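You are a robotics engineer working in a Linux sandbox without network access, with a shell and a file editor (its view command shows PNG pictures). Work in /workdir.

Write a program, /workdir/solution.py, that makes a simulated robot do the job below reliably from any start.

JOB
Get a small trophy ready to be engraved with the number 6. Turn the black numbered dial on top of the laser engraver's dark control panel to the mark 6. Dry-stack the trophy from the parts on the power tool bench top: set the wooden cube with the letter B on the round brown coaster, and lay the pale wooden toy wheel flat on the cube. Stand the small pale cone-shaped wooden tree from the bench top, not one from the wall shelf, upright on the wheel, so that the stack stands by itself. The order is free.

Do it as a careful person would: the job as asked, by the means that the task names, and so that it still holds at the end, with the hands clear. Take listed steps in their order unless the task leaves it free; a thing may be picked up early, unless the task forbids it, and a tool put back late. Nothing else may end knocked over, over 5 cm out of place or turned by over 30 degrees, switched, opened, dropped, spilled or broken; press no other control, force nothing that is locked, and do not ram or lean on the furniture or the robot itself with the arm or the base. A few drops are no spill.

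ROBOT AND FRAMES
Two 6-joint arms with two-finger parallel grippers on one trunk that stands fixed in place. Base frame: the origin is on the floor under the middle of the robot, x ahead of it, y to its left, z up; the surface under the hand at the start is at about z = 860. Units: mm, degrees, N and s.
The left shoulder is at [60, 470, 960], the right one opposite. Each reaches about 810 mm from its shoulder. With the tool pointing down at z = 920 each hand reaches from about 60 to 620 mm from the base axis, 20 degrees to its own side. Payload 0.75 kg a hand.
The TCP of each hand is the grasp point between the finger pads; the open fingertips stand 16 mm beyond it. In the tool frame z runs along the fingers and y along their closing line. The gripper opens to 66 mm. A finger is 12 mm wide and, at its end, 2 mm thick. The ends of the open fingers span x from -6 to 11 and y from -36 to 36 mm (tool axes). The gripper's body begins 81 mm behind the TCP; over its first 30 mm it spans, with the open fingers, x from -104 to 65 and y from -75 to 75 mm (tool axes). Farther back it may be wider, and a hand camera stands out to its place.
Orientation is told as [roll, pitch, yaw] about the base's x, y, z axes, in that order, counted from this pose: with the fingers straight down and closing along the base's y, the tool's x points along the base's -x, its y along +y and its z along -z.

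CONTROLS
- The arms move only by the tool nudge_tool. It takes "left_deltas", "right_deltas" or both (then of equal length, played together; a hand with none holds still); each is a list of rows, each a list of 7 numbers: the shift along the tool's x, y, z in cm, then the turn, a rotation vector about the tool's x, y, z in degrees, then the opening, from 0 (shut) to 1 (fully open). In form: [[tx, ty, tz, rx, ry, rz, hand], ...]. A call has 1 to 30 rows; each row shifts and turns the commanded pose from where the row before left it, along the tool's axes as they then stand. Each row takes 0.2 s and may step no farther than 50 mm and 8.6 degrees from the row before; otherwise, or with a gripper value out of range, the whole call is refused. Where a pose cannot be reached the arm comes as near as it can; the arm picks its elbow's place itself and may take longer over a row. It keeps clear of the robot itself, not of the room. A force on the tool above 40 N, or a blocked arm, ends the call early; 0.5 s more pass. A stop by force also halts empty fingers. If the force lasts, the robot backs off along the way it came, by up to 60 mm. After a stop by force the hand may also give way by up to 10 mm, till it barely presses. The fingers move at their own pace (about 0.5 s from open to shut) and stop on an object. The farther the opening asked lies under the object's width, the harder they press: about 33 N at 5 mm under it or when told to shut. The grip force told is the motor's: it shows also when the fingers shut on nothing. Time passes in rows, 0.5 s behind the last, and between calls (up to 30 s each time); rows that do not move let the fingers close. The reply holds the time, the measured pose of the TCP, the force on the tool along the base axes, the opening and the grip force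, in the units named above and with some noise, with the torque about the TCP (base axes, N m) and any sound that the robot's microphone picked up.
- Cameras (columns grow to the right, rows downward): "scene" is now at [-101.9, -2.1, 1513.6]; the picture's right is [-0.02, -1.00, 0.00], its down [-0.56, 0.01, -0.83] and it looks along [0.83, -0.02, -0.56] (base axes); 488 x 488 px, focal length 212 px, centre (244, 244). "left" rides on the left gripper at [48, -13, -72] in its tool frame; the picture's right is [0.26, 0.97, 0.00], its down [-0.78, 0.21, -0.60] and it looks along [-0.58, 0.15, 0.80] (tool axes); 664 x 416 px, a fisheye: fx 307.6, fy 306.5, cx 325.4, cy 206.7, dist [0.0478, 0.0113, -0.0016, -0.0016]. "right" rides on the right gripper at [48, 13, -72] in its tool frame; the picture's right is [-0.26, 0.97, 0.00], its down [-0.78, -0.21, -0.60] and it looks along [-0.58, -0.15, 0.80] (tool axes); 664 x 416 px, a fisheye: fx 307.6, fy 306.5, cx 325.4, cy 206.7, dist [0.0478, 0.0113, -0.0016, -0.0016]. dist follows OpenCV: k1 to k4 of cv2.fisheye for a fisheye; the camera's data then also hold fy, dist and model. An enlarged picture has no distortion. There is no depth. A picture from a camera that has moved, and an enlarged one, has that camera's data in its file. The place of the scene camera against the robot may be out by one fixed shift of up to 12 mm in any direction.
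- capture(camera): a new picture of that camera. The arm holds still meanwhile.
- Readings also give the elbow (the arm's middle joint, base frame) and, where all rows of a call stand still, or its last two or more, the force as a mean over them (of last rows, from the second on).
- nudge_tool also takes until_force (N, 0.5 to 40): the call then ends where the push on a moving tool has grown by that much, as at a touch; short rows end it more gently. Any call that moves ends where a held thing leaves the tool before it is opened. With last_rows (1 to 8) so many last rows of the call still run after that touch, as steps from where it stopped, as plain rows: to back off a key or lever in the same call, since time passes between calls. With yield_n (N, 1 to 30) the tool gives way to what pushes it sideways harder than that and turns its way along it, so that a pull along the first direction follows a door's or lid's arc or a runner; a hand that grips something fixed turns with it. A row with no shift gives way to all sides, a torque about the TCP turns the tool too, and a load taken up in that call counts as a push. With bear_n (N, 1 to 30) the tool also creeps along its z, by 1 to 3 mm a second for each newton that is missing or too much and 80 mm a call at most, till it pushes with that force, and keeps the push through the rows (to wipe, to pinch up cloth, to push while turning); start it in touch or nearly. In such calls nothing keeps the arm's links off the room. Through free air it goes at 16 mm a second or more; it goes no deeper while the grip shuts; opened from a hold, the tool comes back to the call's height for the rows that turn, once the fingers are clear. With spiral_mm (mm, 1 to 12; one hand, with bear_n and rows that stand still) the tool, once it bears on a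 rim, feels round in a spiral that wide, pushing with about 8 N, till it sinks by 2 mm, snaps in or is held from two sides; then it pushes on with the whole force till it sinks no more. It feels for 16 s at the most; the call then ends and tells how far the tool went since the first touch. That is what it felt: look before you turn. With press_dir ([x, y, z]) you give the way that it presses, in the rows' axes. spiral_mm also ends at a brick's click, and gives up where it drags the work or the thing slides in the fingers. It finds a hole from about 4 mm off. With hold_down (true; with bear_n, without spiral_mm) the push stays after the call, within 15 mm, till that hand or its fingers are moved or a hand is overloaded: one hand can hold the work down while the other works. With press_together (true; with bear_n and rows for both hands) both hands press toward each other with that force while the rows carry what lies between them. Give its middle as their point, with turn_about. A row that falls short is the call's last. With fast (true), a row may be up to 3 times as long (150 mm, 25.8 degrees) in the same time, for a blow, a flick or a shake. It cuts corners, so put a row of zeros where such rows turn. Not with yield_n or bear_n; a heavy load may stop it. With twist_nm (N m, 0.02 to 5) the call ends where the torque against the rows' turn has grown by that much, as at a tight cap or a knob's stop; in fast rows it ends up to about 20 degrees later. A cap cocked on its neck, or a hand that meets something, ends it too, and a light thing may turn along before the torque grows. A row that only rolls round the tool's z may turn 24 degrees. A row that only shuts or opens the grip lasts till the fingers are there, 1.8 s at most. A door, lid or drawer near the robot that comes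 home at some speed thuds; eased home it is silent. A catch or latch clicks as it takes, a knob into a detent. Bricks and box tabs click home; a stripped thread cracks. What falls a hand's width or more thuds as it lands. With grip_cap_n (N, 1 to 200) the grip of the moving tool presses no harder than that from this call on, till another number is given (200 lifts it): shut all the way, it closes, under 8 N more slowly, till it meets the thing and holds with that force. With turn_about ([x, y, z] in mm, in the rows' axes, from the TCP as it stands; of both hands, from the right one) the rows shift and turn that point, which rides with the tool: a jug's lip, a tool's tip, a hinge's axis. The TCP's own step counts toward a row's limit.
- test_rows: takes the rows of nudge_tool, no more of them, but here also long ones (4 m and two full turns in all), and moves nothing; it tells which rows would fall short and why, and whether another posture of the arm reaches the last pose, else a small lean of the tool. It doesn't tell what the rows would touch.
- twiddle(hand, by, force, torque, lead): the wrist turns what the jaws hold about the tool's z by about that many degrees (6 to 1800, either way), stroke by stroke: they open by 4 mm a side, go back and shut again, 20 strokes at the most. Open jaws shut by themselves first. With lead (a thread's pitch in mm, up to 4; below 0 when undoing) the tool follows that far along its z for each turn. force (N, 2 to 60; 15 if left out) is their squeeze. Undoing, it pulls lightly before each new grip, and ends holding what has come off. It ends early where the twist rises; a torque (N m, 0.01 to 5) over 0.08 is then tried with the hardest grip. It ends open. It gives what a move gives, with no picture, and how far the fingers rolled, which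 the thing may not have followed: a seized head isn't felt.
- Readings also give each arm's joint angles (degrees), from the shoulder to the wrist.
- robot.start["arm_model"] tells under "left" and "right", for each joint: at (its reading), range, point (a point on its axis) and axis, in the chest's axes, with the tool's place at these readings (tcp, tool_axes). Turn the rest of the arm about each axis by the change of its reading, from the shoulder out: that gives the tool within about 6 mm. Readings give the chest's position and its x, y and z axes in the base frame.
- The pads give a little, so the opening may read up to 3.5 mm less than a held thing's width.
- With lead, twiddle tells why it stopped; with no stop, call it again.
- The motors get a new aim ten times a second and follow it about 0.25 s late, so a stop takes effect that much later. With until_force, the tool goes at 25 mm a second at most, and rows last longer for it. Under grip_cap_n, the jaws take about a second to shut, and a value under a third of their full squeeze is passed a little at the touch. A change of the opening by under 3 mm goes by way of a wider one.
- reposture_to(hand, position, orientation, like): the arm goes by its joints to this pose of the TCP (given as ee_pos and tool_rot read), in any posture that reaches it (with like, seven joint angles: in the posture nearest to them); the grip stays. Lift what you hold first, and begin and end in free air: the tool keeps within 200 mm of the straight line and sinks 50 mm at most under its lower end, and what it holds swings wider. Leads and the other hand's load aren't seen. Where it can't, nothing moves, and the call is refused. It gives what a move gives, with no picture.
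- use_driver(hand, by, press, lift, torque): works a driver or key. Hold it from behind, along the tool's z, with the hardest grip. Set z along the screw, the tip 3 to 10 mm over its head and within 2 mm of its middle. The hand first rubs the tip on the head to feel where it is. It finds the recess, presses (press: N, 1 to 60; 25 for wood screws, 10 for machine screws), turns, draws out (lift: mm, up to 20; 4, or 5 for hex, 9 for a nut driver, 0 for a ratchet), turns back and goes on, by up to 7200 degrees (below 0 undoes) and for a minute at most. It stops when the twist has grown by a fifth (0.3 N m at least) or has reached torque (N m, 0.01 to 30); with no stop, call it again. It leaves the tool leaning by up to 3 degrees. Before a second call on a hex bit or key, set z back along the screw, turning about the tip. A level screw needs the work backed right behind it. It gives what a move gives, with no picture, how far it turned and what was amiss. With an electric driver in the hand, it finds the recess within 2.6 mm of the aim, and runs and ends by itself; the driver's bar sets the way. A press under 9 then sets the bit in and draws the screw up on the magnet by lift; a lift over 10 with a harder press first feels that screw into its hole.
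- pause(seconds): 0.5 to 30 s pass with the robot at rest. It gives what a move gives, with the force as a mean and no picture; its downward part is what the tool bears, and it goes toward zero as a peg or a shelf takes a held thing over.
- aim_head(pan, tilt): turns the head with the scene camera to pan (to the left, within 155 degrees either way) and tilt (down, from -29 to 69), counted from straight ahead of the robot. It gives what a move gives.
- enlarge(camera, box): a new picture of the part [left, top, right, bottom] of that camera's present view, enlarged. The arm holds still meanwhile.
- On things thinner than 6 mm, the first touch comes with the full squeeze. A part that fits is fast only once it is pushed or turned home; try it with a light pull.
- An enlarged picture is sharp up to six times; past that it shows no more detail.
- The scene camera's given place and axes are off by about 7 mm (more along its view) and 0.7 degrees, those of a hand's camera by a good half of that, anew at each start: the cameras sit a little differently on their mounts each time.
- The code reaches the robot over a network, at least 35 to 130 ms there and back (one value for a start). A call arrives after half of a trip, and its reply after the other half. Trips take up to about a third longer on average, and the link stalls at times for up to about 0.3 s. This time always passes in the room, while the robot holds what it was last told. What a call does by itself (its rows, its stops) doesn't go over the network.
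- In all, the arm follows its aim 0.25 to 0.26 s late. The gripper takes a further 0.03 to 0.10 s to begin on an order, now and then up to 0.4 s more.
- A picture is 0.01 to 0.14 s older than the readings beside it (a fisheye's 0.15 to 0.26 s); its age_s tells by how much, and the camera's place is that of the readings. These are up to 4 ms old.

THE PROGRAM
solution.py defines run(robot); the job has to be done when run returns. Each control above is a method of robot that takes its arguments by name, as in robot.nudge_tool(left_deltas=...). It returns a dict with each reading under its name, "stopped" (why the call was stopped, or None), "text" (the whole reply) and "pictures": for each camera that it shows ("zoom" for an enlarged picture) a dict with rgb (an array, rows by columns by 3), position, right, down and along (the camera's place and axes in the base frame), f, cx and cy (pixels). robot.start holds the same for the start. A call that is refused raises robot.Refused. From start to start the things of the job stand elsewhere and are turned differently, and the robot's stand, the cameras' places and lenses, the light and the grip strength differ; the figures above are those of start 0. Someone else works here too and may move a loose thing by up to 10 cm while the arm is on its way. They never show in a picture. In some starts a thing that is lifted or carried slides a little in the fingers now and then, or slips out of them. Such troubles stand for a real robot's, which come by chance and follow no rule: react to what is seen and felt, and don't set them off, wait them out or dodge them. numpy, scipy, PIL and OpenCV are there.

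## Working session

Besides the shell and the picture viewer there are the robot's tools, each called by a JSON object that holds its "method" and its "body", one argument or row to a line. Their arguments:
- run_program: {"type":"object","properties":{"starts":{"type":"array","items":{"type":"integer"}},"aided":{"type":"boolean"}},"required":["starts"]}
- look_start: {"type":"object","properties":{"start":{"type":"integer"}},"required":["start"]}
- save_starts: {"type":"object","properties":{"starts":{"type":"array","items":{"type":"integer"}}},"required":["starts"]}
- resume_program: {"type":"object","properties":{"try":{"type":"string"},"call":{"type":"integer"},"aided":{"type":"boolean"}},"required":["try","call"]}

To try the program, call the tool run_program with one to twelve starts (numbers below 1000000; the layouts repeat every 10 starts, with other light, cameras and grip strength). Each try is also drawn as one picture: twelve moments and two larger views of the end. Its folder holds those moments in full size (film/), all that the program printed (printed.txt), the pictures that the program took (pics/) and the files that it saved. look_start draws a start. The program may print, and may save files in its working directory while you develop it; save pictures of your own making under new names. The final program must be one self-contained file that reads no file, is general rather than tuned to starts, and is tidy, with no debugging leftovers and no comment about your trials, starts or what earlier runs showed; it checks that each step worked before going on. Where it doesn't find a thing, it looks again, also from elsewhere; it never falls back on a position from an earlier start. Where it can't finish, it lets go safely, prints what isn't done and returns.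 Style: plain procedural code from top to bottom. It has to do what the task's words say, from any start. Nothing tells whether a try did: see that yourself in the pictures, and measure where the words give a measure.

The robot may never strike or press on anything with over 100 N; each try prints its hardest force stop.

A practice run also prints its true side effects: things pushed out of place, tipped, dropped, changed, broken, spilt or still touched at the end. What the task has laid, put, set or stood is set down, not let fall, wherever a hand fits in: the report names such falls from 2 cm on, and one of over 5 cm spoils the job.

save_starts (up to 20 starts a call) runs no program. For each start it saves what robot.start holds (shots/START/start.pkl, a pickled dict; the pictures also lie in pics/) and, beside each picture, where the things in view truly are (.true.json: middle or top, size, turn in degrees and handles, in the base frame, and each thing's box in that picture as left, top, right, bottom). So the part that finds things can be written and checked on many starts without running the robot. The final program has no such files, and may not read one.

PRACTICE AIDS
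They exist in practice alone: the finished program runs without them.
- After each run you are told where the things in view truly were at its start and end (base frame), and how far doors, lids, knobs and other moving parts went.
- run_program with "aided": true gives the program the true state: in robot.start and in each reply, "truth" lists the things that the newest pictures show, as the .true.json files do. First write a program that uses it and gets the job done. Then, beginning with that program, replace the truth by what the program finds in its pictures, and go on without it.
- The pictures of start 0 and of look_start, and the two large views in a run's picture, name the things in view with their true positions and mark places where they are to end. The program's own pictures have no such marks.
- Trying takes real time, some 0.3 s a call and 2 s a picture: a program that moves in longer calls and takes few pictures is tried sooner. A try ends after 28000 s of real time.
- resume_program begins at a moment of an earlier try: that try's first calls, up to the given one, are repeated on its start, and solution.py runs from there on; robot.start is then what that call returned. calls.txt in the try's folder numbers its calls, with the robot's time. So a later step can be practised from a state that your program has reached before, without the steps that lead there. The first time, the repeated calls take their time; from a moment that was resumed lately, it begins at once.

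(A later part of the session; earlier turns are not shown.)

```bash
cd /workdir/dev; cat s2_arm.py s3_survey.py
```

```text
# ---------------------------------------------------------------- the arms

def read_pose(reply, name):
    pose = frame(reply[name + "_ee_pos"])
    turn = Rotation.from_euler("xyz", reply[name + "_tool_rot"], degrees=True)
    pose[:3, :3] = turn.as_matrix() @ np.diag([-1.0, 1.0, -1.0])
    return pose


def leaning(position, azimuth, tilt):
    """Tool poses whose fingers close along a level line and lean by tilt toward the azimuth."""
    level = frame(position, np.multiply.outer(azimuth, (0, 0, 1)))
    return level @ frame(turn=np.multiply.outer(180 - np.asarray(tilt), (0, 1, 0)))


def lean_of(pose):
    azimuth = heading(pose[..., :3, 1]) - 90
    local = frame(turn=np.multiply.outer(-azimuth, (0, 0, 1))) @ pose
    return wrap(azimuth), np.degrees(np.arctan2(local[..., 0, 2], -local[..., 2, 2]))


def joints(arm, read):
    """Swing, lift, elbow bend, forearm roll, wrist bend and tool roll for poses as they read."""
    x, y, z = np.moveaxis(read[..., :3, 3] - HAND * read[..., :3, 2] - arm["shoulder"], -1, 0)
    cos = (x * x + y * y + z * z - UPPER_ARM ** 2 - FOREARM ** 2) / (2 * UPPER_ARM * FOREARM)
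    bend = np.arccos(np.clip(cos, -1, 1))
    lift = np.arctan2(np.hypot(x, y), z) - np.arctan2(FOREARM * np.sin(bend), UPPER_ARM + FOREARM * np.cos(bend))
    swing, lift, bend = np.degrees([np.arctan2(y, x), lift, bend])
    rest = np.swapaxes(leaning((0, 0, 0), swing, 180 - lift - bend), -1, -2) @ read
    wrist = np.degrees([np.arctan2(rest[..., 1, 2], rest[..., 0, 2]), np.arccos(np.clip(rest[..., 2, 2], -1, 1)),
                        np.arctan2(rest[..., 2, 1], -rest[..., 2, 0])])
    return np.stack([swing, lift, bend, *wrist], axis=-1)


def pose_from_joints(arm, angles):
    pose = frame(arm["shoulder"])
    for angle, axis, link in zip(angles, [2, 1, 1, 2, 1, 2], [0, 0, UPPER_ARM, FOREARM, 0, HAND]):
        pose = pose @ frame((0, 0, link), angle * np.eye(3)[axis])
    return pose


def to_true(arm, angles, nudge=0):
    """The true tool pose at these readings of the joints."""
    error = arm["error"]["mean"][arm["own"]] + nudge
    return shifted(pose_from_joints(arm, angles + error[3:]), error[:3])


def to_joints(arm, poses):
    """What the joints read at true tool poses."""
    error = arm["error"]["mean"][arm["own"]]
    return joints(arm, shifted(poses, -error[:3])) - error[3:]


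def tool_pose(arm, nudge=0):
    return to_true(arm, joints(arm, arm["read"]), nudge)


def joint_room(angles):
    """Degrees left before the nearest joint limit, the stretched elbow or the straight wrist."""
    low, high = np.array([-170, -60, 12, -170, 8, -170]), np.array([170, 80, 150, 170, 124, 170])
    return np.minimum(angles - low, high - angles).min(-1)


def new_arms(start):
    error = {"mean": np.zeros(len(ERROR_SPREAD)), "doubt": np.diag(ERROR_SPREAD ** 2)}
    arms = []
    for name, own in [("left", np.r_[0:3, 3:9]), ("right", np.r_[0:3, 9:15])]:
        arm = {"name": name, "error": error, "own": own, "trim": np.zeros(6), "rising": np.full(6, 0.5),
               "opening": 1.0, "target": None, "part": None, "held": None, "failed": [],
               "shoulder": np.add(start["arm_model"][name]["point"][1], start["chest position"])}
        take_reading(arm, start)
        arm["aim"], arm["home"] = arm["read"], joints(arm, arm["read"])
        arm["camera"] = np.linalg.inv(arm["read"]) @ as_view(start["pictures"][name])["pose"]
        arms.append(arm)
    return arms


def take_reading(arm, reply):
    arm["read"] = read_pose(reply, arm["name"])
    arm["width"] = reply[arm["name"] + "_grip_width"]
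    arm["joints"] = reply[arm["name"] + "_joint angles"]


def lag_at(arm, angles):
    """How far friction and weight keep each joint from its aim, given the way it last went."""
    reach = np.dot([UPPER_ARM, FOREARM], np.sin(np.radians(np.cumsum(angles[1:3]))))
    falling, rising = JOINT_LAG + np.outer(SHOULDER_LAG_PER_MM * reach, np.eye(6)[1])
    return falling + (rising - falling) * arm["rising"] + arm["trim"]


def resting_aim(arm):
    """The aim at which the arm stays where it is without pushing any way."""
    arm["rising"] = np.full(6, 0.5)
    angles = joints(arm, arm["read"])
    return pose_from_joints(arm, angles - lag_at(arm, angles))


def reset_aim(robot, arm):
    """Make the arm's aim known: order the pose at which it already stands."""
    arm["aim"] = aim = resting_aim(arm)
    turn = Rotation.from_matrix(aim[:3, :3] @ np.diag([-1.0, 1.0, -1.0])).as_euler("xyz", degrees=True)
    try:
        take_reading(arm, robot.reposture_to(hand=arm["name"], position=aim[:3, 3].tolist(),
                                             orientation=turn.tolist(), like=arm["joints"]))
    except robot.Refused:
        arm["aim"] = arm["read"]


def send_aims(robot, arm, corners, openings):
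    """Lead the arm's aim through poses, then the fingers through openings. Tells whether all of that ran."""
    aims = np.vstack([between(one, other, 48, 8.4) for one, other in zip([arm["aim"], *corners], corners)])
    openings = [arm["opening"]] * len(aims) + list(openings)
    aims = np.stack([arm["aim"], *aims, *[aims[-1]] * (len(openings) - len(aims))])
    steps = np.linalg.inv(aims[:-1]) @ aims[1:]
    rows = np.column_stack([steps[:, :3, 3] / 10, turn_of(steps), openings]).round(6)
    for first in range(0, len(rows), 30):
        reply = robot.nudge_tool(**{arm["name"] + "_deltas": rows[first:first + 30].tolist()})
        take_reading(arm, reply)
        arm["aim"], arm["opening"] = aims[:first + 31][-1], openings[:first + 30][-1]
        if reply["stopped"] or "out of reach" in reply["text"] or distance(arm["aim"], arm["read"]) > 70:
            print(f"The {arm['name']} arm did not get through its move: {reply['stopped'] or 'out of reach'}")
            reset_aim(robot, arm)
            return False
    return True


def blend(start, end, shares):
    """The poses at these shares of the straight way from start to end."""
    return offset(start, np.outer(shares, change_to(start, end)), start[:3, 3])


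def between(start, end, step=20.0, turn_step=4.0):
    """Evenly spaced poses along the straight way from start to end, the end included."""
    count = int(max(distance(start, end) / step, np.linalg.norm(turn_of(np.linalg.inv(start) @ end)) / turn_step)) + 1
    return blend(start, end, np.arange(1, count + 1) / count)


def follow(robot, arm, poses, touching=False, tries=3):
    """Go through true poses and ease into the last, aiming each joint ahead by its lag."""
    path = np.vstack([joints(arm, arm["read"]), to_joints(arm, poses)])
    aims, before = [], path[0]
    for angles in [*path[1:-1], *np.outer([0.45, 0.15, 0], path[-2] - path[-1]) + path[-1]]:
        moves = abs(angles - before) > 0.1
        arm["rising"] = np.where(moves, angles > before, arm["rising"])
        before = np.where(moves, angles, before)
        aims.append(pose_from_joints(arm, angles - lag_at(arm, angles)))
    done = send_aims(robot, arm, aims, [arm["opening"]])
    reached = joints(arm, arm["read"])
    if done and not touching:
        arm["trim"] = np.clip(arm["trim"] + 0.7 * (reached - path[-1]), -1.2, 1.2)
    if not done and reached[2] < STRETCHED and tries > 1:
        nearest = np.linalg.norm(path[1:] - reached, axis=1).argmin()
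        return follow(robot, arm, poses[nearest:], touching, tries - 1)
    return done


def settle(robot, arm, goal, within=2.0):
    """Go slowly to a true pose and correct until the readings agree."""
    for _ in range(5):
        if not follow(robot, arm, between(tool_pose(arm), goal, 6, 2)):
            return False
        if distance(tool_pose(arm), goal) < within:
            break
    return distance(tool_pose(arm), goal) < within + 3


def set_opening(robot, arm, width, rows=4):
    """Relax the arm and move the fingers by degrees to a width; 0 shuts them with full force."""
    send_aims(robot, arm, [resting_aim(arm)], [])
    openings = np.linspace(arm["width"], width, rows + 1)[1:].clip(0, OPEN_WIDTH) / OPEN_WIDTH
    arm["opening"] = openings[0]
    return send_aims(robot, arm, [arm["aim"]], [*openings[1:], openings[-1]])


# ---------------------------------------------------------------- the hand cameras

def hand_view(robot, world, arm):
    """A picture from the hand with the fingers masked. It renews the hand's true pose if it shows enough bench."""
    view = dict(as_view(robot.capture(camera=arm["name"])["pictures"][arm["name"]]), pose=arm["camera"])
    hull = np.add(FINGER_HULL, (0, (arm["width"] - OPEN_WIDTH) / 2, 0))
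    hull = np.vstack([hull * share + hull[:, None] * (1 - share) for share in (0.2, 0.5)]).reshape(-1, 3)
    view["hidden"] = grow(hull_mask(view, project(view, hull)) | hull_mask(view, project(view, hull * (1, -1, 1))), 4)
    view["load"] = grow(cover(view, {arm["part"]: arm["held"]} if arm["part"] else {}), 8)
    view["located"] = locate_hand(arm, view, world["ground"])
    view["pose"] = tool_pose(arm) @ arm["camera"]
    return view


def calibrate_camera(arm, picture):
    """Find where the camera sits on the hand from where the open fingertips show."""
    view = dict(as_view(picture), pose=arm["camera"])
    pose, score = fit(view, "fingers", np.eye(4), [12, 12, 14, 0, 0, 0])
    pose, score = fit(view, "fingers", pose, [4, 4, 8, 0, 0, 0])
    if score > 0.4:
        arm["camera"] = np.linalg.inv(pose) @ arm["camera"]
    return score > 0.4


def grain(rgb, mask):
    """Fine detail of the brightness within the mask."""
    level, weight = colours(rgb, 1.1)[..., 0], mask.astype(np.float32)
    return (level - blur(level * weight, 6) / (blur(weight, 6) + 1e-4)) * weight


def match_patches(expected, known, seen, reach, half=20):
    """Middles of patches of the expected picture, and where they show in the seen one."""
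    seen = cv2.copyMakeBorder(seen, reach, reach, reach, reach, cv2.BORDER_CONSTANT)
    pairs = []
    for v in range(half, expected.shape[0] - half, 14):
        for u in range(half, expected.shape[1] - half, 14):
            patch = np.s_[v - half:v + half + 1, u - half:u + half + 1]
            if known[patch].mean() < 0.9:
                continue
            window = seen[v - half:v + half + 2 * reach + 1, u - half:u + half + 2 * reach + 1]
            scores = cv2.matchTemplate(window + np.float32(1e-4) * (np.indices(window.shape).sum(0) % 2 > 0),
                                       expected[patch], cv2.TM_CCOEFF_NORMED)
            _, best, _, (du, dv) = cv2.minMaxLoc(scores)
            if best > 0.55 and 0 < du < 2 * reach and 0 < dv < 2 * reach:
                pairs.append((u, v, u + du - reach, v + dv - reach))
    return np.array(pairs, float).reshape(-1, 4)


def agreed_change(slopes, misses, tolerance):
    """The pose change on which most matches agree, and which those are."""
    prior = np.diag(1 / np.array([15, 15, 15, 4, 4, 4.0]) ** 2)
    normal, pull = np.einsum("nij,nik->njk", slopes, slopes), np.einsum("nij,ni->nj", slopes, misses)
    picks = np.random.default_rng(0).integers(len(misses), size=(500, 4))
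    changes = np.linalg.solve(normal[picks].sum(1) + prior, pull[picks].sum(1)[..., None])[..., 0]
    errors = np.linalg.norm(np.einsum("nij,kj->kni", slopes, changes) - misses, axis=-1)
    error = errors[np.minimum(errors, tolerance).sum(1).argmin()]
    for _ in range(6):
        weight = 1 / (1 + (2 * error / tolerance) ** 2) ** 2
        change = np.linalg.solve(np.tensordot(weight, normal, 1) + prior, weight @ pull)
        error = np.linalg.norm(slopes @ change - misses, axis=-1)
    return change, error < tolerance


def locate_hand(arm, view, ground):
    """Renew the arm's error by matching its picture to the top view of the bench."""
    pixels = pixel_grid(view["rgb"].shape)
    clear = ~view["hidden"] & ~view["load"] & grow(blur(view["rgb"].max(-1), 2) > 12, -4)
    seen, pose = grain(view["rgb"], clear), tool_pose(arm)
    for reach, tolerance in [(55, 6), (16, 3), (6, 2)]:
        view["pose"] = pose @ arm["camera"]
        points = on_plane(view, pixels, BENCH_Z)
        spots = project(ground, points)
        known = (sample(ground["flat"].astype(np.float32), spots) > 0.99) & (rays(view, pixels)[..., 2] < -0.22)
        pairs = match_patches(grain(sample(ground["rgb"], spots), known), known & clear, seen, reach)
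        if len(pairs) < 12:
            return False
        points = on_plane(view, pairs[:, :2], BENCH_Z)
        cameras = offset(pose, np.eye(6) / 10, pose[:3, 3]) @ arm["camera"]
        nudged = [project(dict(view, pose=camera), points) for camera in cameras]
        slopes = (np.stack(nudged, -1) - pairs[:, :2, None]) * 10
        change, agree = agreed_change(slopes, pairs[:, 2:] - pairs[:, :2], tolerance)
        pose = offset(pose, change, pose[:3, 3])
    doubt = np.linalg.pinv(np.einsum("nij,nik->jk", slopes[agree], slopes[agree]))
    return agree.sum() >= 20 and doubt.max() < 1 and correct_arm(arm, pose, SIGHT_DOUBT + 4 * doubt)


def see_panel(view, world, arm):
    """Renew the arm's error from where the control panel shows in its picture, and tell whether it does."""
    panel = world["poses"]["panel"]
    small = dict(view, rgb=cv2.resize(view["rgb"], None, fx=0.25, fy=0.25, interpolation=cv2.INTER_AREA),
                 hidden=view["hidden"][2::4, 2::4], focal=view["focal"] / 4, centre=(view["centre"] - 1.5) / 4)
    for height in (0, 10, -10):
        pose, _ = fit(small, "panel", lifted(panel, height), [28, 28, 8, 4, 4, 5])
        for spread in (4, 2):
            pose, score = fit(view, "panel", pose, [spread] * 6)
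        from_tool = np.linalg.inv(tool_pose(arm)) @ pose
        if score > GOOD_FIT["knob"] and correct_arm(arm, panel @ np.linalg.inv(from_tool), 4 * SIGHT_DOUBT):
            world["poses"]["knob"] = tool_pose(arm) @ from_tool
            return True
    return False


def correct_arm(arm, pose, doubt):
    """Weigh a sighting of the tool's true pose into what is known of the errors (a Kalman filter's step)."""
    error, now = arm["error"], tool_pose(arm)
    miss = change_to(now, pose)
    if np.linalg.norm(miss[:3]) > 55 or np.linalg.norm(miss[3:]) > 12:
        return False
    slopes = np.zeros((6, len(ERROR_SPREAD)))
    slopes[:, arm["own"]] = np.transpose([change_to(now, tool_pose(arm, nudge)) for nudge in np.eye(9)])
    before = error["doubt"] + np.diag((0.06 * ERROR_SPREAD) ** 2)
    gain = before @ slopes.T @ np.linalg.inv(slopes @ before @ slopes.T + doubt)
    error["mean"], error["doubt"] = error["mean"] + gain @ miss, before - gain @ slopes @ before
    return True


# ---------------------------------------------------------------- finding things

def close_look(robot, view, point, half=125.0):
    """A picture that reaches so many mm to each side of a point: the head's enlarged, a hand's as it is."""
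    if view["dist"] is not None:
        return view
    middle = project(view, np.asarray(point, float))
    reach = min(half * view["focal"][0] / np.linalg.norm(point - view["pose"][:3, 3]), 200)
    middle = np.clip(middle, reach, np.array(view["rgb"].shape[1::-1]) - reach)
    box = [int(value) for value in [*middle - reach, *middle + reach]]
    close = as_view(robot.enlarge(camera="scene", box=box)["pictures"]["zoom"])
    close["pose"][2, 3] = view["pose"][2, 3]
    return close


def on_bench(name, pose):
    """A part in this attitude, resting on the bench with its middle over the origin."""
    x, y, _ = middle_of(name, pose)
    return shifted(pose, (-x, -y, BENCH_Z - place_points(pose, skin(name))[:, 2].min()))


def rest_poses(name, tilt):
    """A thing resting at a tilt, at each turn in which it looks different."""
    if name == "panel":
        return frame((0, 0, PANEL_Z), np.outer(range(-15, 16, 5), (0, 0, 1)))
    turns = np.arange(0, 360 if tilt else 90 if name == "cube" else 1, 15)
    return turned(on_bench(name, frame(turn=(0, tilt, 0))), np.zeros(3), turns)


def fit_level(view, name, guess, reach, turn=12):
    """Fit a thing that may have slid and turned on what it rests on."""
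    pose, score = fit(view, name, guess, [reach, reach, 0, 0, 0, turn * shows_turn(name, guess)])
    if name == "cube":
        return fit(view, name, cube_attitude(view, pose), [3, 3, 0, 0, 0, 4])
    return pose, score


def fit_by_size(view, name, guess):
    """Fit an upright, unturned thing whose distance is left to its apparent size."""
    ray = guess[:3, 3] - view["pose"][:3, 3]
    chance = np.random.default_rng(0).uniform(-1, 1, (3000, 3))
    seeds = np.outer(chance[:, 0] * 50, [*ray / ray[2], 0, 0, 0])
    seeds[:, :2] += chance[:, 1:] * 4
    return fit(view, name, guess, [150, 150, 150, 0, 0, 0], seeds)


def come_to_rest(view, name, pose, coaster):
    """Slide a part along its line of sight until its lowest points lie on the coaster, or else on the bench."""
    points = place_points(pose, skin(name))
    foot = points[points[:, 2] < points[:, 2].min() + 0.5].mean(0)
    ray = foot - view["pose"][:3, 3]
    to_coaster, to_bench = np.outer(BENCH_Z + np.array([HEIGHT["coaster"], 0]) - foot[2], ray / ray[2])
    over_coaster = np.linalg.norm((foot + to_coaster - coaster[:3, 3])[:2]) < PROFILE["coaster"][-1][0]
    return shifted(pose, to_coaster if over_coaster else to_bench)


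def fit_loose(view, name, guess, coaster):
    """Fit a part that lies on the bench or the coaster, or leans on something."""
    pose, _ = fit_level(view, name, guess, 4)
    pose, score = fit_level(view, name, come_to_rest(view, name, pose, coaster), 2, 4)
    aslant, aslant_score = fit(view, name, pose, [4, 4, 0, 14, 14, 8])
    if aslant_score > score + 0.06:
        return come_to_rest(view, name, aslant, coaster), aslant_score
    return pose, score


def colour_map(top, name, known):
    """Where a top view shows a part's wood, which is redder than the bench, or the cube's paint. Others are masked."""
    bright, red, yellow = np.moveaxis(top["tint"], -1, 0)
    wood = red > 0.2 if name == "coaster" else (abs(red - 0.16) < 0.11) & (yellow > -0.1) & (bright > -0.75)
    paint = (red < -0.2) & (yellow < -0.35) & (name == "cube")
    others = cover(top, {other: known[other] for other in STACK[1:] if other in known})
    return np.ma.array((wood | paint) & top["bench"] | (name == "panel"), mask=others)


def colour_share(top, coloured, name, pose):
    inside = coloured[grow(cover(top, {name: pose}), -2)].compressed()
    return inside.sum() / (len(inside) + 150)


def search(top, coloured, name, rests):
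    """The five most likely places of a thing anywhere in a top view. Edges near its colour count most."""
    weight = (0.3 + 0.7 * grow(grow(coloured.filled(False), -1), 6)) * ~coloured.mask
    field = edge_fields(top)[0] * weight[..., None].astype(np.float32)
    grid = np.pad(pixel_grid((26, 26)).reshape(-1, 2) * 5 - 62, ((0, 0), (0, 1)))
    found = []
    for x, y in product(*[np.arange(low + 80, high, 130) for low, high in zip(MAP_LOW, MAP_HIGH)]):
        options = []
        for pose in shifted(rests, (x, y, 0)):
            edges = edges_of(name, np.linalg.solve(pose, top["pose"][:, 3])[:3])[::3]
            scores = edge_scores(top, field, edges, shifted(pose, grid))
            options.append((scores.max(), shifted(pose, grid[scores.argmax()])))
        found += sorted(options, key=lambda option: -option[0])[:5]
    found.sort(key=lambda option: -option[0])
    return list(islice((pose for _, pose in found if colour_share(top, coloured, name, pose) > 0.2), 5))


def find(robot, view, top, name, known):
    """Search a camera's top view for a thing. Gives its pose and the close picture that confirms it."""
    coloured, best, found = colour_map(top, name, known), GOOD_FIT[name], (None, None)
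    for tilt in REST_TILTS.get(name, [0]):
        fits = [fit_level(top, name, guess, 7) for guess in search(top, coloured, name, rest_poses(name, tilt))]
        for guess, _ in sorted(fits, key=lambda option: -option[1])[:2]:
            close = close_look(robot, view, middle_of(name, guess))
            if name == "coaster":
                pose, score = fit_by_size(close, name, guess)
            elif name == "panel":
                pose, score = fit_level(close, name, guess, 4, 4)
            else:
                pose, score = fit_loose(close, name, guess, known["coaster"])
            if score > best and (is_upright(pose) or colour_share(top, coloured, name, pose) > 0.45):
                best, found = score, (pose, close)
                if is_upright(pose) or score > SURE_FIT + 0.04:
                    return found
    return found


def read_dial(view, panel):
    """The mark, with its fraction, at which the white pointer on the black knob stands."""
    places = np.pad(pixel_grid((11, 11)).reshape(-1, 2) * 0.6 - 3, ((0, 0), (0, 1)), constant_values=22.6)
    poses = frame(places[:, None], np.outer(range(-180, 180, 3), (0, 0, 1))).reshape(-1, 4, 4)
    brightness = colours(view["rgb"])[..., 0]
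    middle, left, right, behind = [
        sample(brightness, project(view, place_points(panel @ poses, line_edges(ends, spacing=1)[:, :3]))).mean(1)
        for ends in [[(1, y, 0), (12, y, 0)] for y in (0, 3.5, -3.5)] + [[(-4, 0, 0), (-10, 0, 0)]]]
    contrast = middle - np.maximum((left + right) / 2, behind)
    # The slant of the edges in a strip along the pointer gives its angle more finely.
    pointer = poses[contrast.argmax()]
    strip = np.pad(pixel_grid((17, 14)) / 2 + (4.5, -4), ((0, 0), (0, 0), (0, 1)))
    for _ in range(3):
        across, along = np.gradient(sample(brightness, project(view, place_points(panel @ pointer, strip))))
        pointer = pointer @ frame(turn=(0, 0, -np.degrees((across * along).sum() / ((across ** 2).sum() + 1e-6))))
    return MIDDLE_MARK - heading(pointer[:3, 0]) / MARK_STEP if contrast.max() > 0.6 else None


def mark_bench(ground, poses):
    """Note in the top view where the bench is bare, and how far each spot is from its edge and from other gear."""
    things, bench = grow(cover(ground, poses), 8), grow(ground["bench"], -12)
    gear = grow(grow(ground["dark"] & bench & ~things, -7), 7)
    ground["flat"] = bench & ~things & ~grow(gear, 10)
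    ground["gear"], ground["edge"] = depth_in(~gear), depth_in(bench)


def top_of(name, pose):
    """Where the next part's foot belongs."""
    return frame(pose[:3, 3] + (0, 0, HEIGHT[name]))


def check_stack(robot, world, head, coaster):
    """Note which parts stand squarely on the coaster. Gives the poses of all that were seen there."""
    stack = [shifted(pose, (coaster - world["stack"][0])[:3, 3]) for pose in world["stack"][:3]] or [coaster]
    while stack:
        name, goal = STACK[len(stack)], top_of(STACK[len(stack) - 1], stack[-1])
        pose, score = fit_level(close_look(robot, head, middle_of(name, goal)), name, goal, 22, 45)
        if score > GOOD_FIT[name]:
            square = is_upright(pose) and np.linalg.norm(middle_of(name, pose) - middle_of(name, goal)) < OFF_CENTRE
            world["stack"] = stack + [pose] * int(square)
            return dict(zip(STACK, stack + [pose]))
        stack.pop()
    world["stack"] = [coaster]
    return {"coaster": coaster}


def survey(robot, world, pan):
    """Map the bench, find the panel and the parts, and read the dial. Tells what it didn't find."""
    robot.aim_head(pan=pan, tilt=42)
    head = as_view(robot.capture(camera="scene")["pictures"]["scene"])
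    tiles = [close_look(robot, head, (500, y, BENCH_Z), 275) for y in (-300, 0, 300)]
    coaster, close = find(robot, head, top_view(tiles, BENCH_Z), "coaster", {})
    if coaster is None:
        return ["coaster"]
    # The bare coaster's known size tells the camera's true height over the bench.
    for view in [head, close, *tiles]:
        view["pose"][2, 3] += world.setdefault("head error", BENCH_Z - coaster[2, 3])
    coaster, _ = fit_level(close, "coaster", frame((*coaster[:2, 3], BENCH_Z)), 6)
    panel, close = find(robot, head, top_view(tiles, PANEL_Z), "panel", {})
    world["mark"] = None if panel is None else read_dial(close, panel)
    if world["mark"] is None:
        return ["dial"]
    world["poses"] = poses = dict(check_stack(robot, world, head, coaster), panel=panel, knob=panel)
    world["ground"] = ground = top_view(tiles, BENCH_Z)
    for name in [name for name in ("tree", "cube", "wheel") if name not in poses]:
        pose, _ = find(robot, head, ground, name, poses)
        if pose is not None:
            poses[name] = pose
    mark_bench(ground, poses)
    return [name for name in STACK if name not in poses]
```

```bash
cd /workdir/dev; cat s4_plan.py s5_job.py
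```

```text
# ---------------------------------------------------------------- planning

def arm_balls(arm, poses, angles):
    """Middles and radii of spheres that enclose the arm and what it holds, for each true pose."""
    half_width = (OPEN_WIDTH if arm["part"] is None else arm["width"]) / 2
    finger = FINGER_BALLS + (0, half_width, 0, 0)
    balls = [finger, finger * (1, -1, 1, 1), HAND_BALLS]
    if arm["part"]:
        balls.append(np.pad(place_points(arm["held"], skin(arm["part"])[::6]), ((0, 0), (0, 1))))
    balls = np.vstack(balls)
    swing, lift = np.radians(angles[:, 0]), np.radians(angles[:, 1])
    upper = UPPER_ARM * np.column_stack([np.sin(lift) * np.cos(swing), np.sin(lift) * np.sin(swing), np.cos(lift)])
    elbow = (arm["shoulder"] + arm["error"]["mean"][:3] + upper)[:, None]
    wrist = place_points(poses, [(0, 0, -HAND)])
    forearm = wrist + (elbow - wrist) * np.linspace(0, 1, 9)[:, None]
    middles = np.concatenate([place_points(poses, balls[:, :3]), forearm, elbow - upper[:, None] * 0.2], axis=1)
    return middles, np.concatenate([balls[:, 3], [41, 46, 46, 46, 40, 40, 40, 42, 54, 50]])


def map_value(ground, key, points):
    """What a map of the bench holds under points."""
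    pixels = project(ground, points * (1, 1, 0) + (0, 0, BENCH_Z)).clip(0, np.array(ground[key].shape[::-1]) - 1)
    return ground[key][pixels[..., 1].astype(int), pixels[..., 0].astype(int)]


def clearance(world, middles, radii, ignore):
    """For each set of spheres, the gap to the nearest thing; negative if one is inside it.

    The fingertips and the load may come as near to the bench as they like.
    """
    height = middles[..., 2] - BENCH_Z
    gap = np.hypot(map_value(world["ground"], "gear", middles), (height - CLUTTER_HEIGHT).clip(0)) - 1
    for name, pose in world["poses"].items():
        local = (middles - pose[:3, 3]) @ pose[:3, :3]
        for x, y, bottom, top, length, width, rounding in SOLIDS[name] if name != ignore else []:
            out = abs(local - (x, y, (bottom + top) / 2)) - (length, width, (top - bottom) / 2)
            aside = np.linalg.norm(out[..., :2].clip(0), axis=-1) + out[..., :2].max(-1).clip(None, 0) - rounding
            inside = np.maximum(aside, out[..., 2]).clip(None, 0)
            gap = np.minimum(gap, np.hypot(aside.clip(0), out[..., 2].clip(0)) + inside)
    over_bench = np.where(height < radii, 1, np.where(radii < 12, 1000, 2)) * (height - radii)
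    return np.minimum(gap - radii, over_bench).min(1)


def risk(world, arm, poses, ignore=None, wanted_gap=25.0):
    """How awkward true tool poses are: 0 with room to spare, BLOCKED and more if out of reach or in something."""
    angles = to_joints(arm, poses)
    room, gap = joint_room(angles), np.full(len(poses), -20.0)
    near = room > -3
    gap[near] = clearance(world, *arm_balls(arm, poses[near], angles[near]), ignore)
    awkward = (1 - room / 20).clip(0) ** 2 + (angles[:, 3] / 150) ** 2 + (angles[:, 5] / 120) ** 2
    awkward += ((STRETCHED - angles[:, 2]) / 15).clip(0) ** 2 + 3 * (1 - gap / wanted_gap).clip(0) ** 2
    depth = -gap.clip(None, 0) - room.clip(None, 0)
    return np.where(depth > 0, BLOCKED * (1 + depth / 20), awkward)


def stand_risk(world, arm, name, poses, wanted=True):
    """The risk of gripping or releasing a thing in tool poses and of backing out of them; more where that failed."""
    tilt, slope = lean_of(poses)[1], abs(poses[..., 2, 1])
    risks = np.where(wanted & (tilt > -65) & (tilt < 82) & (slope < 0.4), 0.0, BLOCKED)
    for back, up in [(0, 0), (LOOK_FROM, 0), (20, 0), (40, 0), (0, HOVER)]:
        able = risks < BLOCKED
        if able.any():
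            steps = lifted(backed(poses[able], back), up)
            risks[able] = np.maximum(risks[able], risk(world, dict(arm, part=None), steps, name))
    for failed in arm["failed"]:
        unlike = (distance(poses, failed) / 35) ** 2 + 2.5 * ((poses - failed)[..., :3, :3] ** 2).sum((-1, -2))
        risks += 4 * np.exp(-unlike)
    return risks + ((tilt - GRIP_TILT[name]) / 42) ** 2 + (slope / 0.3) ** 2


def grips(name):
    """Tool poses in a thing's frame, by kind and side, and a cost for those short of its middle or askew to it."""
    least, most = GRIP_TILTS[name]
    tilts = [tilt for tilt in range(-176, 181, 4) if least <= abs(tilt) <= most]
    tilt, short = np.transpose(list(product(tilts, (0, 5, 10) if name == "cube" else (0,))))
    kinds = leaning((0, 0, GRIP_HEIGHT[name]), 0, tilt) @ frame(np.outer(GRIP_DEPTH[name] + short, (0, 0, -1)))
    if name == "cube":
        # A cube that lies on its side may also be pinched between its top and its foot.
        endwise = offset(lifted(kinds, -2), np.outer(90 * np.sign(tilt + 1), np.eye(6)[3]), np.array([0, 0, 20]))
        near = abs(tilt) < 92
        kinds, short = np.concatenate([kinds, endwise[near]]), np.concatenate([short, short[near]])
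    if name == "tree":
        # The tree may also be taken by its next tier.
        kinds, short = np.concatenate([kinds, lifted(kinds, 23)]), np.concatenate([short, short + 15])
    sides = np.add.outer([0, -15, 15], range(0, 360, 90)).ravel() if name == "cube" else np.arange(0, 360, 7.5)
    costs = (short[:, None] / 10) ** 2 + 6 * (name == "cube") * (sides % 90 > 0)
    return turned(kinds[:, None] @ frame((-3, 0, 0)), np.zeros(3), sides), costs


def grip_table(world, arms, name, poses, wanted=(True, True)):
    """The risks of tool poses for each arm, as far as they are wanted."""
    return np.stack([stand_risk(world, arm, name, poses, mask) for arm, mask in zip(arms, wanted)])


def spare_poses(world, name, pose):
    """Poses on the bare bench in which a part could be put down for a while, as it is or more upright."""
    ground, random = world["ground"], np.random.default_rng(int(pose[0, 3]))
    pixels = np.argwhere(depth_in(ground["flat"]) > 32 + HEIGHT[name] / 3)[:, ::-1]
    spots = on_plane(ground, random.choice(pixels, 600), BENCH_Z) * (1, 1, 0)
    righted = frame(turn=(0, 0 if pose[2, 2] > -0.7 else 90, 0))
    rests = np.stack([on_bench(name, righted), on_bench(name, pose)] * 300)
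    return shifted(turned(rests, np.zeros(3), random.uniform(0, 360, 600)), spots)


def plan_move(world, arms, name, goal):
    """Arm, grip and goal for a part: the stack if one grip gets it there well, else a spot on the way."""
    start = world["poses"][name]
    options, costs = grips(name)
    picks = grip_table(world, arms, name, start @ options) + costs
    ends = turned(goal @ options[:, :1], goal[:3, 3], np.arange(0, 360, 7.5))
    places = grip_table(world, arms, name, ends).min(-1, keepdims=True)
    totals = picks + places
    if totals.min() > AWKWARD:
        spots = spare_poses(world, name, start)
        for spot in spots[distance(spots, start).argsort()]:
            outset = picks + 1 + distance(spot, start) / 100 + places.min()
            there = outset + grip_table(world, arms, name, spot @ options, outset < min(totals.min(), BLOCKED))
            if there.min() < totals.min():
                onward = grip_table(world, arms, name, spot @ options, places < BLOCKED) + costs + places
                # Where no one grip leads on, a more upright spot is better, and one nearer to a shoulder.
                reach = min(np.linalg.norm(spot[:3, 3] - arm["shoulder"]) for arm in arms)
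                there += min(onward.min(), AWKWARD * (3 - spot[2, 2]) + reach / 40) - places.min()
            if there.min() < totals.min():
                totals, goal = there, spot
    index, kind, side = np.unravel_index(totals.argmin(), totals.shape)
    return (arms[index], start @ options[kind, side], goal) if totals.min() < BLOCKED else (None, None, None)


def plan_stroke(world, arms, angle):
    """Arm, grip and angle of the best stroke that turns the knob by the angle, or by whole marks of it."""
    knob = world["poses"]["knob"]
    picks = knob @ grips("knob")[0].reshape(-1, 4, 4)
    best = (BLOCKED, None, None, None)
    for limit, arm in product((3, 2, 1), arms):
        stroke = angle if abs(angle) < (limit + 0.5) * MARK_STEP else np.sign(angle) * limit * MARK_STEP
        risks = np.zeros(len(picks))
        for part_way in np.linspace(0, stroke, 7):
            poses = turned(picks, knob[:3, 3], part_way)
            risks = np.maximum(risks, stand_risk(world, arm, "knob", poses, risks < BLOCKED))
        total = risks.min() + 0.5 * abs(angle - stroke) / MARK_STEP
        best = min(best, (total, arm, picks[risks.argmin()], stroke), key=lambda move: move[0])
    return best[1:]


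def swings(arm, one, other):
    """The most that any joint turns between true poses."""
    return abs(to_joints(arm, one) - to_joints(arm, other)).max(-1)


def lookout(world, arm, pose):
    """A roomy tool pose behind and above the given one, from which the hand camera sees the bench."""
    azimuth, tilt = lean_of(pose)
    choices = np.array(list(product([50, 0, -50, -100, -150], [-50, 0, 50], [90, 130, 170])), float)
    places = pose[:3, 3] + choices @ frame(turn=(0, 0, azimuth + 180 * (tilt < 0)))[:3, :3].T
    leans = np.clip([tilt - 20, tilt], min(tilt, 0), [30, 45])
    poses = np.concatenate([leaning(places, azimuth, lean) for lean in leans])
    costs = distance(poses, backed(pose, 110)) / 100 + (swings(arm, poses, pose) / 90) ** 2
    return poses[np.argmin(risk(world, arm, poses, wanted_gap=60) + costs)]


def rate_way(world, arm, corners):
    """The cost of a way through corners, its poses and their risks. A load is best carried low over the bench."""
    way = np.vstack([between(one, other, 14 if arm["part"] else 20) for one, other in zip(corners, corners[1:])])
    steps = swings(arm, way, np.stack([corners[0], *way[:-1]]))
    risks = risk(world, arm, way, arm["part"], 25 if arm["part"] else 50) + 3 * BLOCKED * (steps > 25)
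    costs = risks + 0.3 + (steps.clip(0, 25) / 12) ** 4
    if arm["part"]:
        height = place_points(way @ arm["held"], skin(arm["part"])[::6])[..., 2].min(1) - BENCH_Z
        costs += np.maximum((height - HOVER) / 50, (HOVER - height) / 8)
        costs += (1 - map_value(world["ground"], "edge", way[:, :3, 3]) / 50).clip(0)
    return costs.sum(), way, risks


def plan_way(world, arm, end):
    """Poses along a clear way from where the tool is to the end, or None."""
    start = tool_pose(arm)
    late_rise = blend(start, end, np.array([0, 1, 1]) * (1 - 90 / max(np.linalg.norm((end - start)[:2, 3]), 90)))
    late_rise[1:, 2, 3] = start[2, 3], end[2, 3]
    by_joints = np.linspace(to_joints(arm, start), to_joints(arm, end), 5)[1:4]
    seeds = [late_rise, *[lifted(blend(start, end, (0, 0.5, 1)), height) for height in (0, 70)],
             lifted(np.stack([to_true(arm, angles) for angles in by_joints]), 30)]
    random = np.random.default_rng(0)
    least = np.inf
    for attempt in range(260):
        corners = seeds[attempt % 4] if attempt < 4 or attempt % 3 == 0 else best
        noise = random.normal(size=(3, 6)) * (1, 1, 1, 0.15, 0.15, 0.15) * random.choice([8, 25, 70])
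        corners = offset(corners, noise * (random.random((3, 1)) < 0.6) * (attempt >= 4), corners[:, :3, 3])
        cost, way, risks = rate_way(world, arm, [start, *corners, end])
        if cost < least:
            least, best, best_way, worst = cost, corners, way, risks.max()
    return best_way if worst < max(BLOCKED, 1.05 * risk(world, arm, start[None], arm["part"])[0]) else None


# ---------------------------------------------------------------- the steps of the job

def travel(robot, world, arm, end):
    way = plan_way(world, arm, end)
    if way is None:
        print(f"The {arm['name']} arm has no clear way.")
    return way is not None and follow(robot, arm, way)


def see_again(view, world, name, reach):
    """Renew where a part is against the hand, and tell whether it is still there."""
    known = world["poses"][name]
    reach = reach if view["located"] else reach + 4
    pose, score = fit(view, name, known, [reach, reach, reach / 2, 0, 0, 8 * shows_turn(name, known)])
    if score < GOOD_FIT[name]:
        aslant, aslant_score = fit(view, name, pose, [4, 4, 4, 8, 8, 8])
        pose, score = (aslant, aslant_score) if aslant_score > GOOD_FIT[name] else (pose, score)
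    if score > GOOD_FIT[name] * 0.8:
        world["poses"][name] = pose
    return score > GOOD_FIT[name] * 0.8


def take_hold(robot, world, arm, name, pick):
    """Close in on a thing, looking at it on the way, and grip it."""
    poses = world["poses"]
    grip, arm["target"] = np.linalg.inv(poses[name]) @ pick, name
    if name != "knob" and travel(robot, world, arm, lookout(world, arm, pick)):
        hand_view(robot, world, arm)
    if not travel(robot, world, arm, backed(pick, LOOK_FROM)):
        return False
    for reach, short in [(18, 24), (5, 0)]:
        view = hand_view(robot, world, arm)
        if not (see_panel(view, world, arm) if name == "knob" else see_again(view, world, name, reach)):
            print(f"The {name} is not where it was seen.")
            return False
        pick = poses[name] @ grip
        if risk(world, arm, pick[None], name)[0] > 1.25 * BLOCKED:
            print(f"The {name} is out of reach with this grip.")
            return False
        if not settle(robot, arm, backed(pick, short), 2 + short / 12):
            return False
    set_opening(robot, arm, 0, 8)
    if not GRIP_WIDTH[name][0] < arm["width"] < GRIP_WIDTH[name][1]:
        print(f"The fingers missed the {name}.")
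        return False
    return True


def turn_dial(robot, world, arms):
    """One stroke of the knob toward the wanted mark. Gives the arm that was used."""
    arm, pick, stroke = plan_stroke(world, arms, (world["mark"] - WANTED_MARK) * MARK_STEP)
    if arm is None:
        print("No grip turns the dial.")
    elif not take_hold(robot, world, arm, "knob", pick):
        arm["failed"].append(pick)
    else:
        world["strokes"] += 1
        angles = np.linspace(0, stroke, int(abs(stroke) / 3) + 2)[1:]
        if not follow(robot, arm, turned(tool_pose(arm), world["poses"]["knob"][:3, 3], angles), touching=True):
            arm["failed"].append(pick)
    return arm


def is_holding(arm):
    return arm["part"] is not None and GRIP_WIDTH[arm["part"]][0] < arm["width"] < GRIP_WIDTH[arm["part"]][1]


def see_load(view, arm):
    """Renew how the part sits in the fingers, since it may have slid or turned between the pads."""
    name, tool = arm["part"], tool_pose(arm)
    known = tool @ arm["held"]
    pose, score = fit(view, name, known, [4] * 6)
    for attempt in range(6):
        slides = np.random.default_rng(attempt).normal(size=(2500, 6)) * (7, 0, 9, 0, 14, 0)
        seeds = (slides.reshape(-1, 3) @ tool[:3, :3].T).reshape(-1, 6)
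        slid, _ = fit(view, name, known, [16, 16, 16, 30, 30, 30], seeds)
        slid, slid_score = fit(view, name, slid, [4] * 6)
        slid_score -= 0.03 + (np.linalg.norm(middle_of(name, slid) - middle_of(name, known)) / 70) ** 2
        if slid_score > score:
            pose, score = slid, slid_score
        if score > SURE_FIT:
            break
    if score > GOOD_FIT[name] * 0.8:
        arm["held"] = np.linalg.inv(tool) @ pose


def support_is_gone(view, world, arm, name):
    """Look past the held part at what it is to stand on. A hand that points nearly level sees too little of it."""
    load = grow(cover(view, {arm["part"]: tool_pose(arm) @ arm["held"]}), 4)
    past = {key: value for key, value in dict(view, hidden=view["hidden"] | load).items() if key != "fields"}
    shows = lean_of(tool_pose(arm))[1] < 55 and len(open_edges(past, name, world["poses"][name])) > 50
    return shows and not see_again(past, world, name, 6)


def lower(robot, arm, place, most):
    """Go down in steps from just over a tool pose to at most so far below it. Tells whether something bears the load."""
    depths = [-7, *range(5, most + 1, 4)]
    for above, depth in zip(depths, depths[1:]):
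        if not follow(robot, arm, between(lifted(place, -above), lifted(place, -depth), 2), touching=True):
            return False
        if tool_pose(arm)[2, 3] > place[2, 3] - depth + 3.5:
            return True
    print(f"Nothing bears the {arm['part']}.")
    return False


def let_go(robot, arm):
    arm["part"] = None
    set_opening(robot, arm, OPEN_WIDTH)


def place_for(arm, goal):
    """The tool pose that puts the held part at the goal. The soft arm slides outward a little as it touches down."""
    outward = (goal[:3, 3] - arm["shoulder"]) * (1, 1, 0)
    return shifted(goal, -2 * outward / np.linalg.norm(outward)) @ np.linalg.inv(arm["held"])


def set_down(robot, world, arm, goal, support=None):
    """Carry the held part over the goal, look again, lower it until it is borne and let go."""
    name, place = arm["part"], place_for(arm, goal)
    for _ in range(3):
        if not travel(robot, world, arm, lifted(place, HOVER)):
            break
        view = hand_view(robot, world, arm)
        if not is_holding(arm):
            break
        see_load(view, arm)
        if support and support_is_gone(view, world, arm, support):
            print(f"The {support} is not where it was seen.")
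            break
        if support:
            goal = shifted(goal, (top_of(support, world["poses"][support]) - goal)[:3, 3])
        place = place_for(arm, goal)
        if distance(tool_pose(arm), lifted(place, HOVER)) > 9:
            continue
        if settle(robot, arm, lifted(place, 7)) and lower(robot, arm, place, 13):
            let_go(robot, arm)
            world["poses"][name] = goal
            return
        break
    if is_holding(arm):
        arm["failed"].append(place)


def best_goal(world, arm, goals):
    """Of several poses for the held part, the one that is near and suits the arm best."""
    places = goals @ np.linalg.inv(arm["held"])
    return goals[np.argmin(stand_risk(world, arm, arm["part"], places) + distance(places, tool_pose(arm)) / 100)]


def stack_part(robot, world, arms):
    """Take the next part to the stack, or nearer to it. Gives the arm that was used."""
    support, name = STACK[len(world["stack"]) - 1:][:2]
    top = top_of(support, world["poses"][support])
    arm, pick, goal = plan_move(world, arms, name, top)
    for other in arms:
        if arm is None:
            # A look with the hand's camera tells that arm's true reach.
            find_by_hand(robot, world, other, [])
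            arm, pick, goal = plan_move(world, arms, name, top)
    if arm is None:
        print(f"No grip takes the {name} to the stack.")
        return None
    if not take_hold(robot, world, arm, name, pick):
        arm["failed"].append(pick)
        return arm
    start = world["poses"].pop(name)
    arm["part"], arm["held"] = name, np.linalg.inv(tool_pose(arm)) @ start
    follow(robot, arm, between(tool_pose(arm), lifted(tool_pose(arm), HOVER), 5))
    if is_holding(arm):
        see_load(hand_view(robot, world, arm), arm)
    if is_holding(arm) and goal is top:
        set_down(robot, world, arm, best_goal(world, arm, turned(top, top[:3, 3], np.arange(0, 360, 5))), support)
    elif is_holding(arm):
        set_down(robot, world, arm, goal)
    for _ in range(3):
        if is_holding(arm):
            set_down(robot, world, arm, best_goal(world, arm, spare_poses(world, name, start)))
    return arm


def withdraw(robot, world, arm):
    """Free the hand, draw it clear and take it home. It goes straight up from a part that it has lost."""
    if is_holding(arm):
        lower(robot, arm, lifted(tool_pose(arm), -7), int(tool_pose(arm)[2, 3] - BENCH_Z))
    lost = arm["part"] is not None
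    if lost or arm["opening"] < 1:
        let_go(robot, arm)
    start = tool_pose(arm)
    way = between(start, lifted(start, 100) if lost else backed(start, LOOK_FROM), 8)
    risks = risk(world, arm, way, arm["target"])
    way = way[np.cumprod(risks <= max(BLOCKED, risks[0])) > 0]
    if len(way) and start[2, 3] < PANEL_Z + 70:
        follow(robot, arm, way)
    for _ in range(3):
        if travel(robot, world, arm, to_true(arm, arm["home"])):
            break


def find_by_hand(robot, world, arm, names):
    """Search for parts with a hand's camera, from high on that hand's side of the coaster."""
    poses = world["poses"]
    over = leaning(poses["coaster"][:3, 3] + (0, 0, 270), -70 * np.sign(arm["shoulder"][1]), 0)
    way = blend(to_true(arm, arm["home"]), over, np.linspace(0.2, 0.8, 7))
    if travel(robot, world, arm, way[np.argmin(risk(world, arm, way, wanted_gap=60) - np.arange(7))]):
        view = hand_view(robot, world, arm)
        for name in names:
            pose, _ = find(robot, view, dict(top_view([view], BENCH_Z), bench=world["ground"]["bench"]), name, poses)
            if pose is not None:
                poses[name] = pose
    travel(robot, world, arm, to_true(arm, arm["home"]))
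    return [name for name in names if name not in poses]


def take_stock(robot, world, arms):
    """Survey the bench, looking again and from elsewhere for what is missing. Tells whether all was found."""
    for pan in (0, 25, -25):
        missing = survey(robot, world, pan)
        for arm in arms:
            if missing and missing[0] in STACK[1:]:
                missing = find_by_hand(robot, world, arm, missing)
        if not missing:
            return True
        print("Not found: " + ", ".join(missing) + ".")
    return False


def dial_is_set(world):
    """Whether the pointer is on the wanted mark: to within 4 degrees, or 7 after many strokes."""
    return world["mark"] is not None and abs(world["mark"] - WANTED_MARK) < (0.12 if world["strokes"] < 5 else 0.24)


def run(robot):
    arms = new_arms(robot.start)
    world = {"mark": None, "strokes": 0, "stack": []}
    try:
        for arm in arms:
            calibrate_camera(arm, robot.start["pictures"][arm["name"]])
            reset_aim(robot, arm)
        for rounds_left in range(ROUNDS, -1, -1):
            if not take_stock(robot, world, arms) or not rounds_left:
                break
            arm = None if dial_is_set(world) else turn_dial(robot, world, arms)
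            if arm is None and len(world["stack"]) < len(STACK):
                arm = stack_part(robot, world, arms)
            if arm is None:
                break
            withdraw(robot, world, arm)
    except robot.Refused as refusal:
        print(f"The robot refused a call: {refusal}")
        for arm in arms:
            if distance(tool_pose(arm), to_true(arm, arm["home"])) > 30:
                reset_aim(robot, arm)
                withdraw(robot, world, arm)
    left = [f"stack the {name}" for name in STACK[max(len(world["stack"]), 1):]]
    left += [] if dial_is_set(world) else [f"turn the dial to {WANTED_MARK}"]
    print("Not done: " + ", ".join(left) + "." if left else "The dial is set and the trophy stands.")
```

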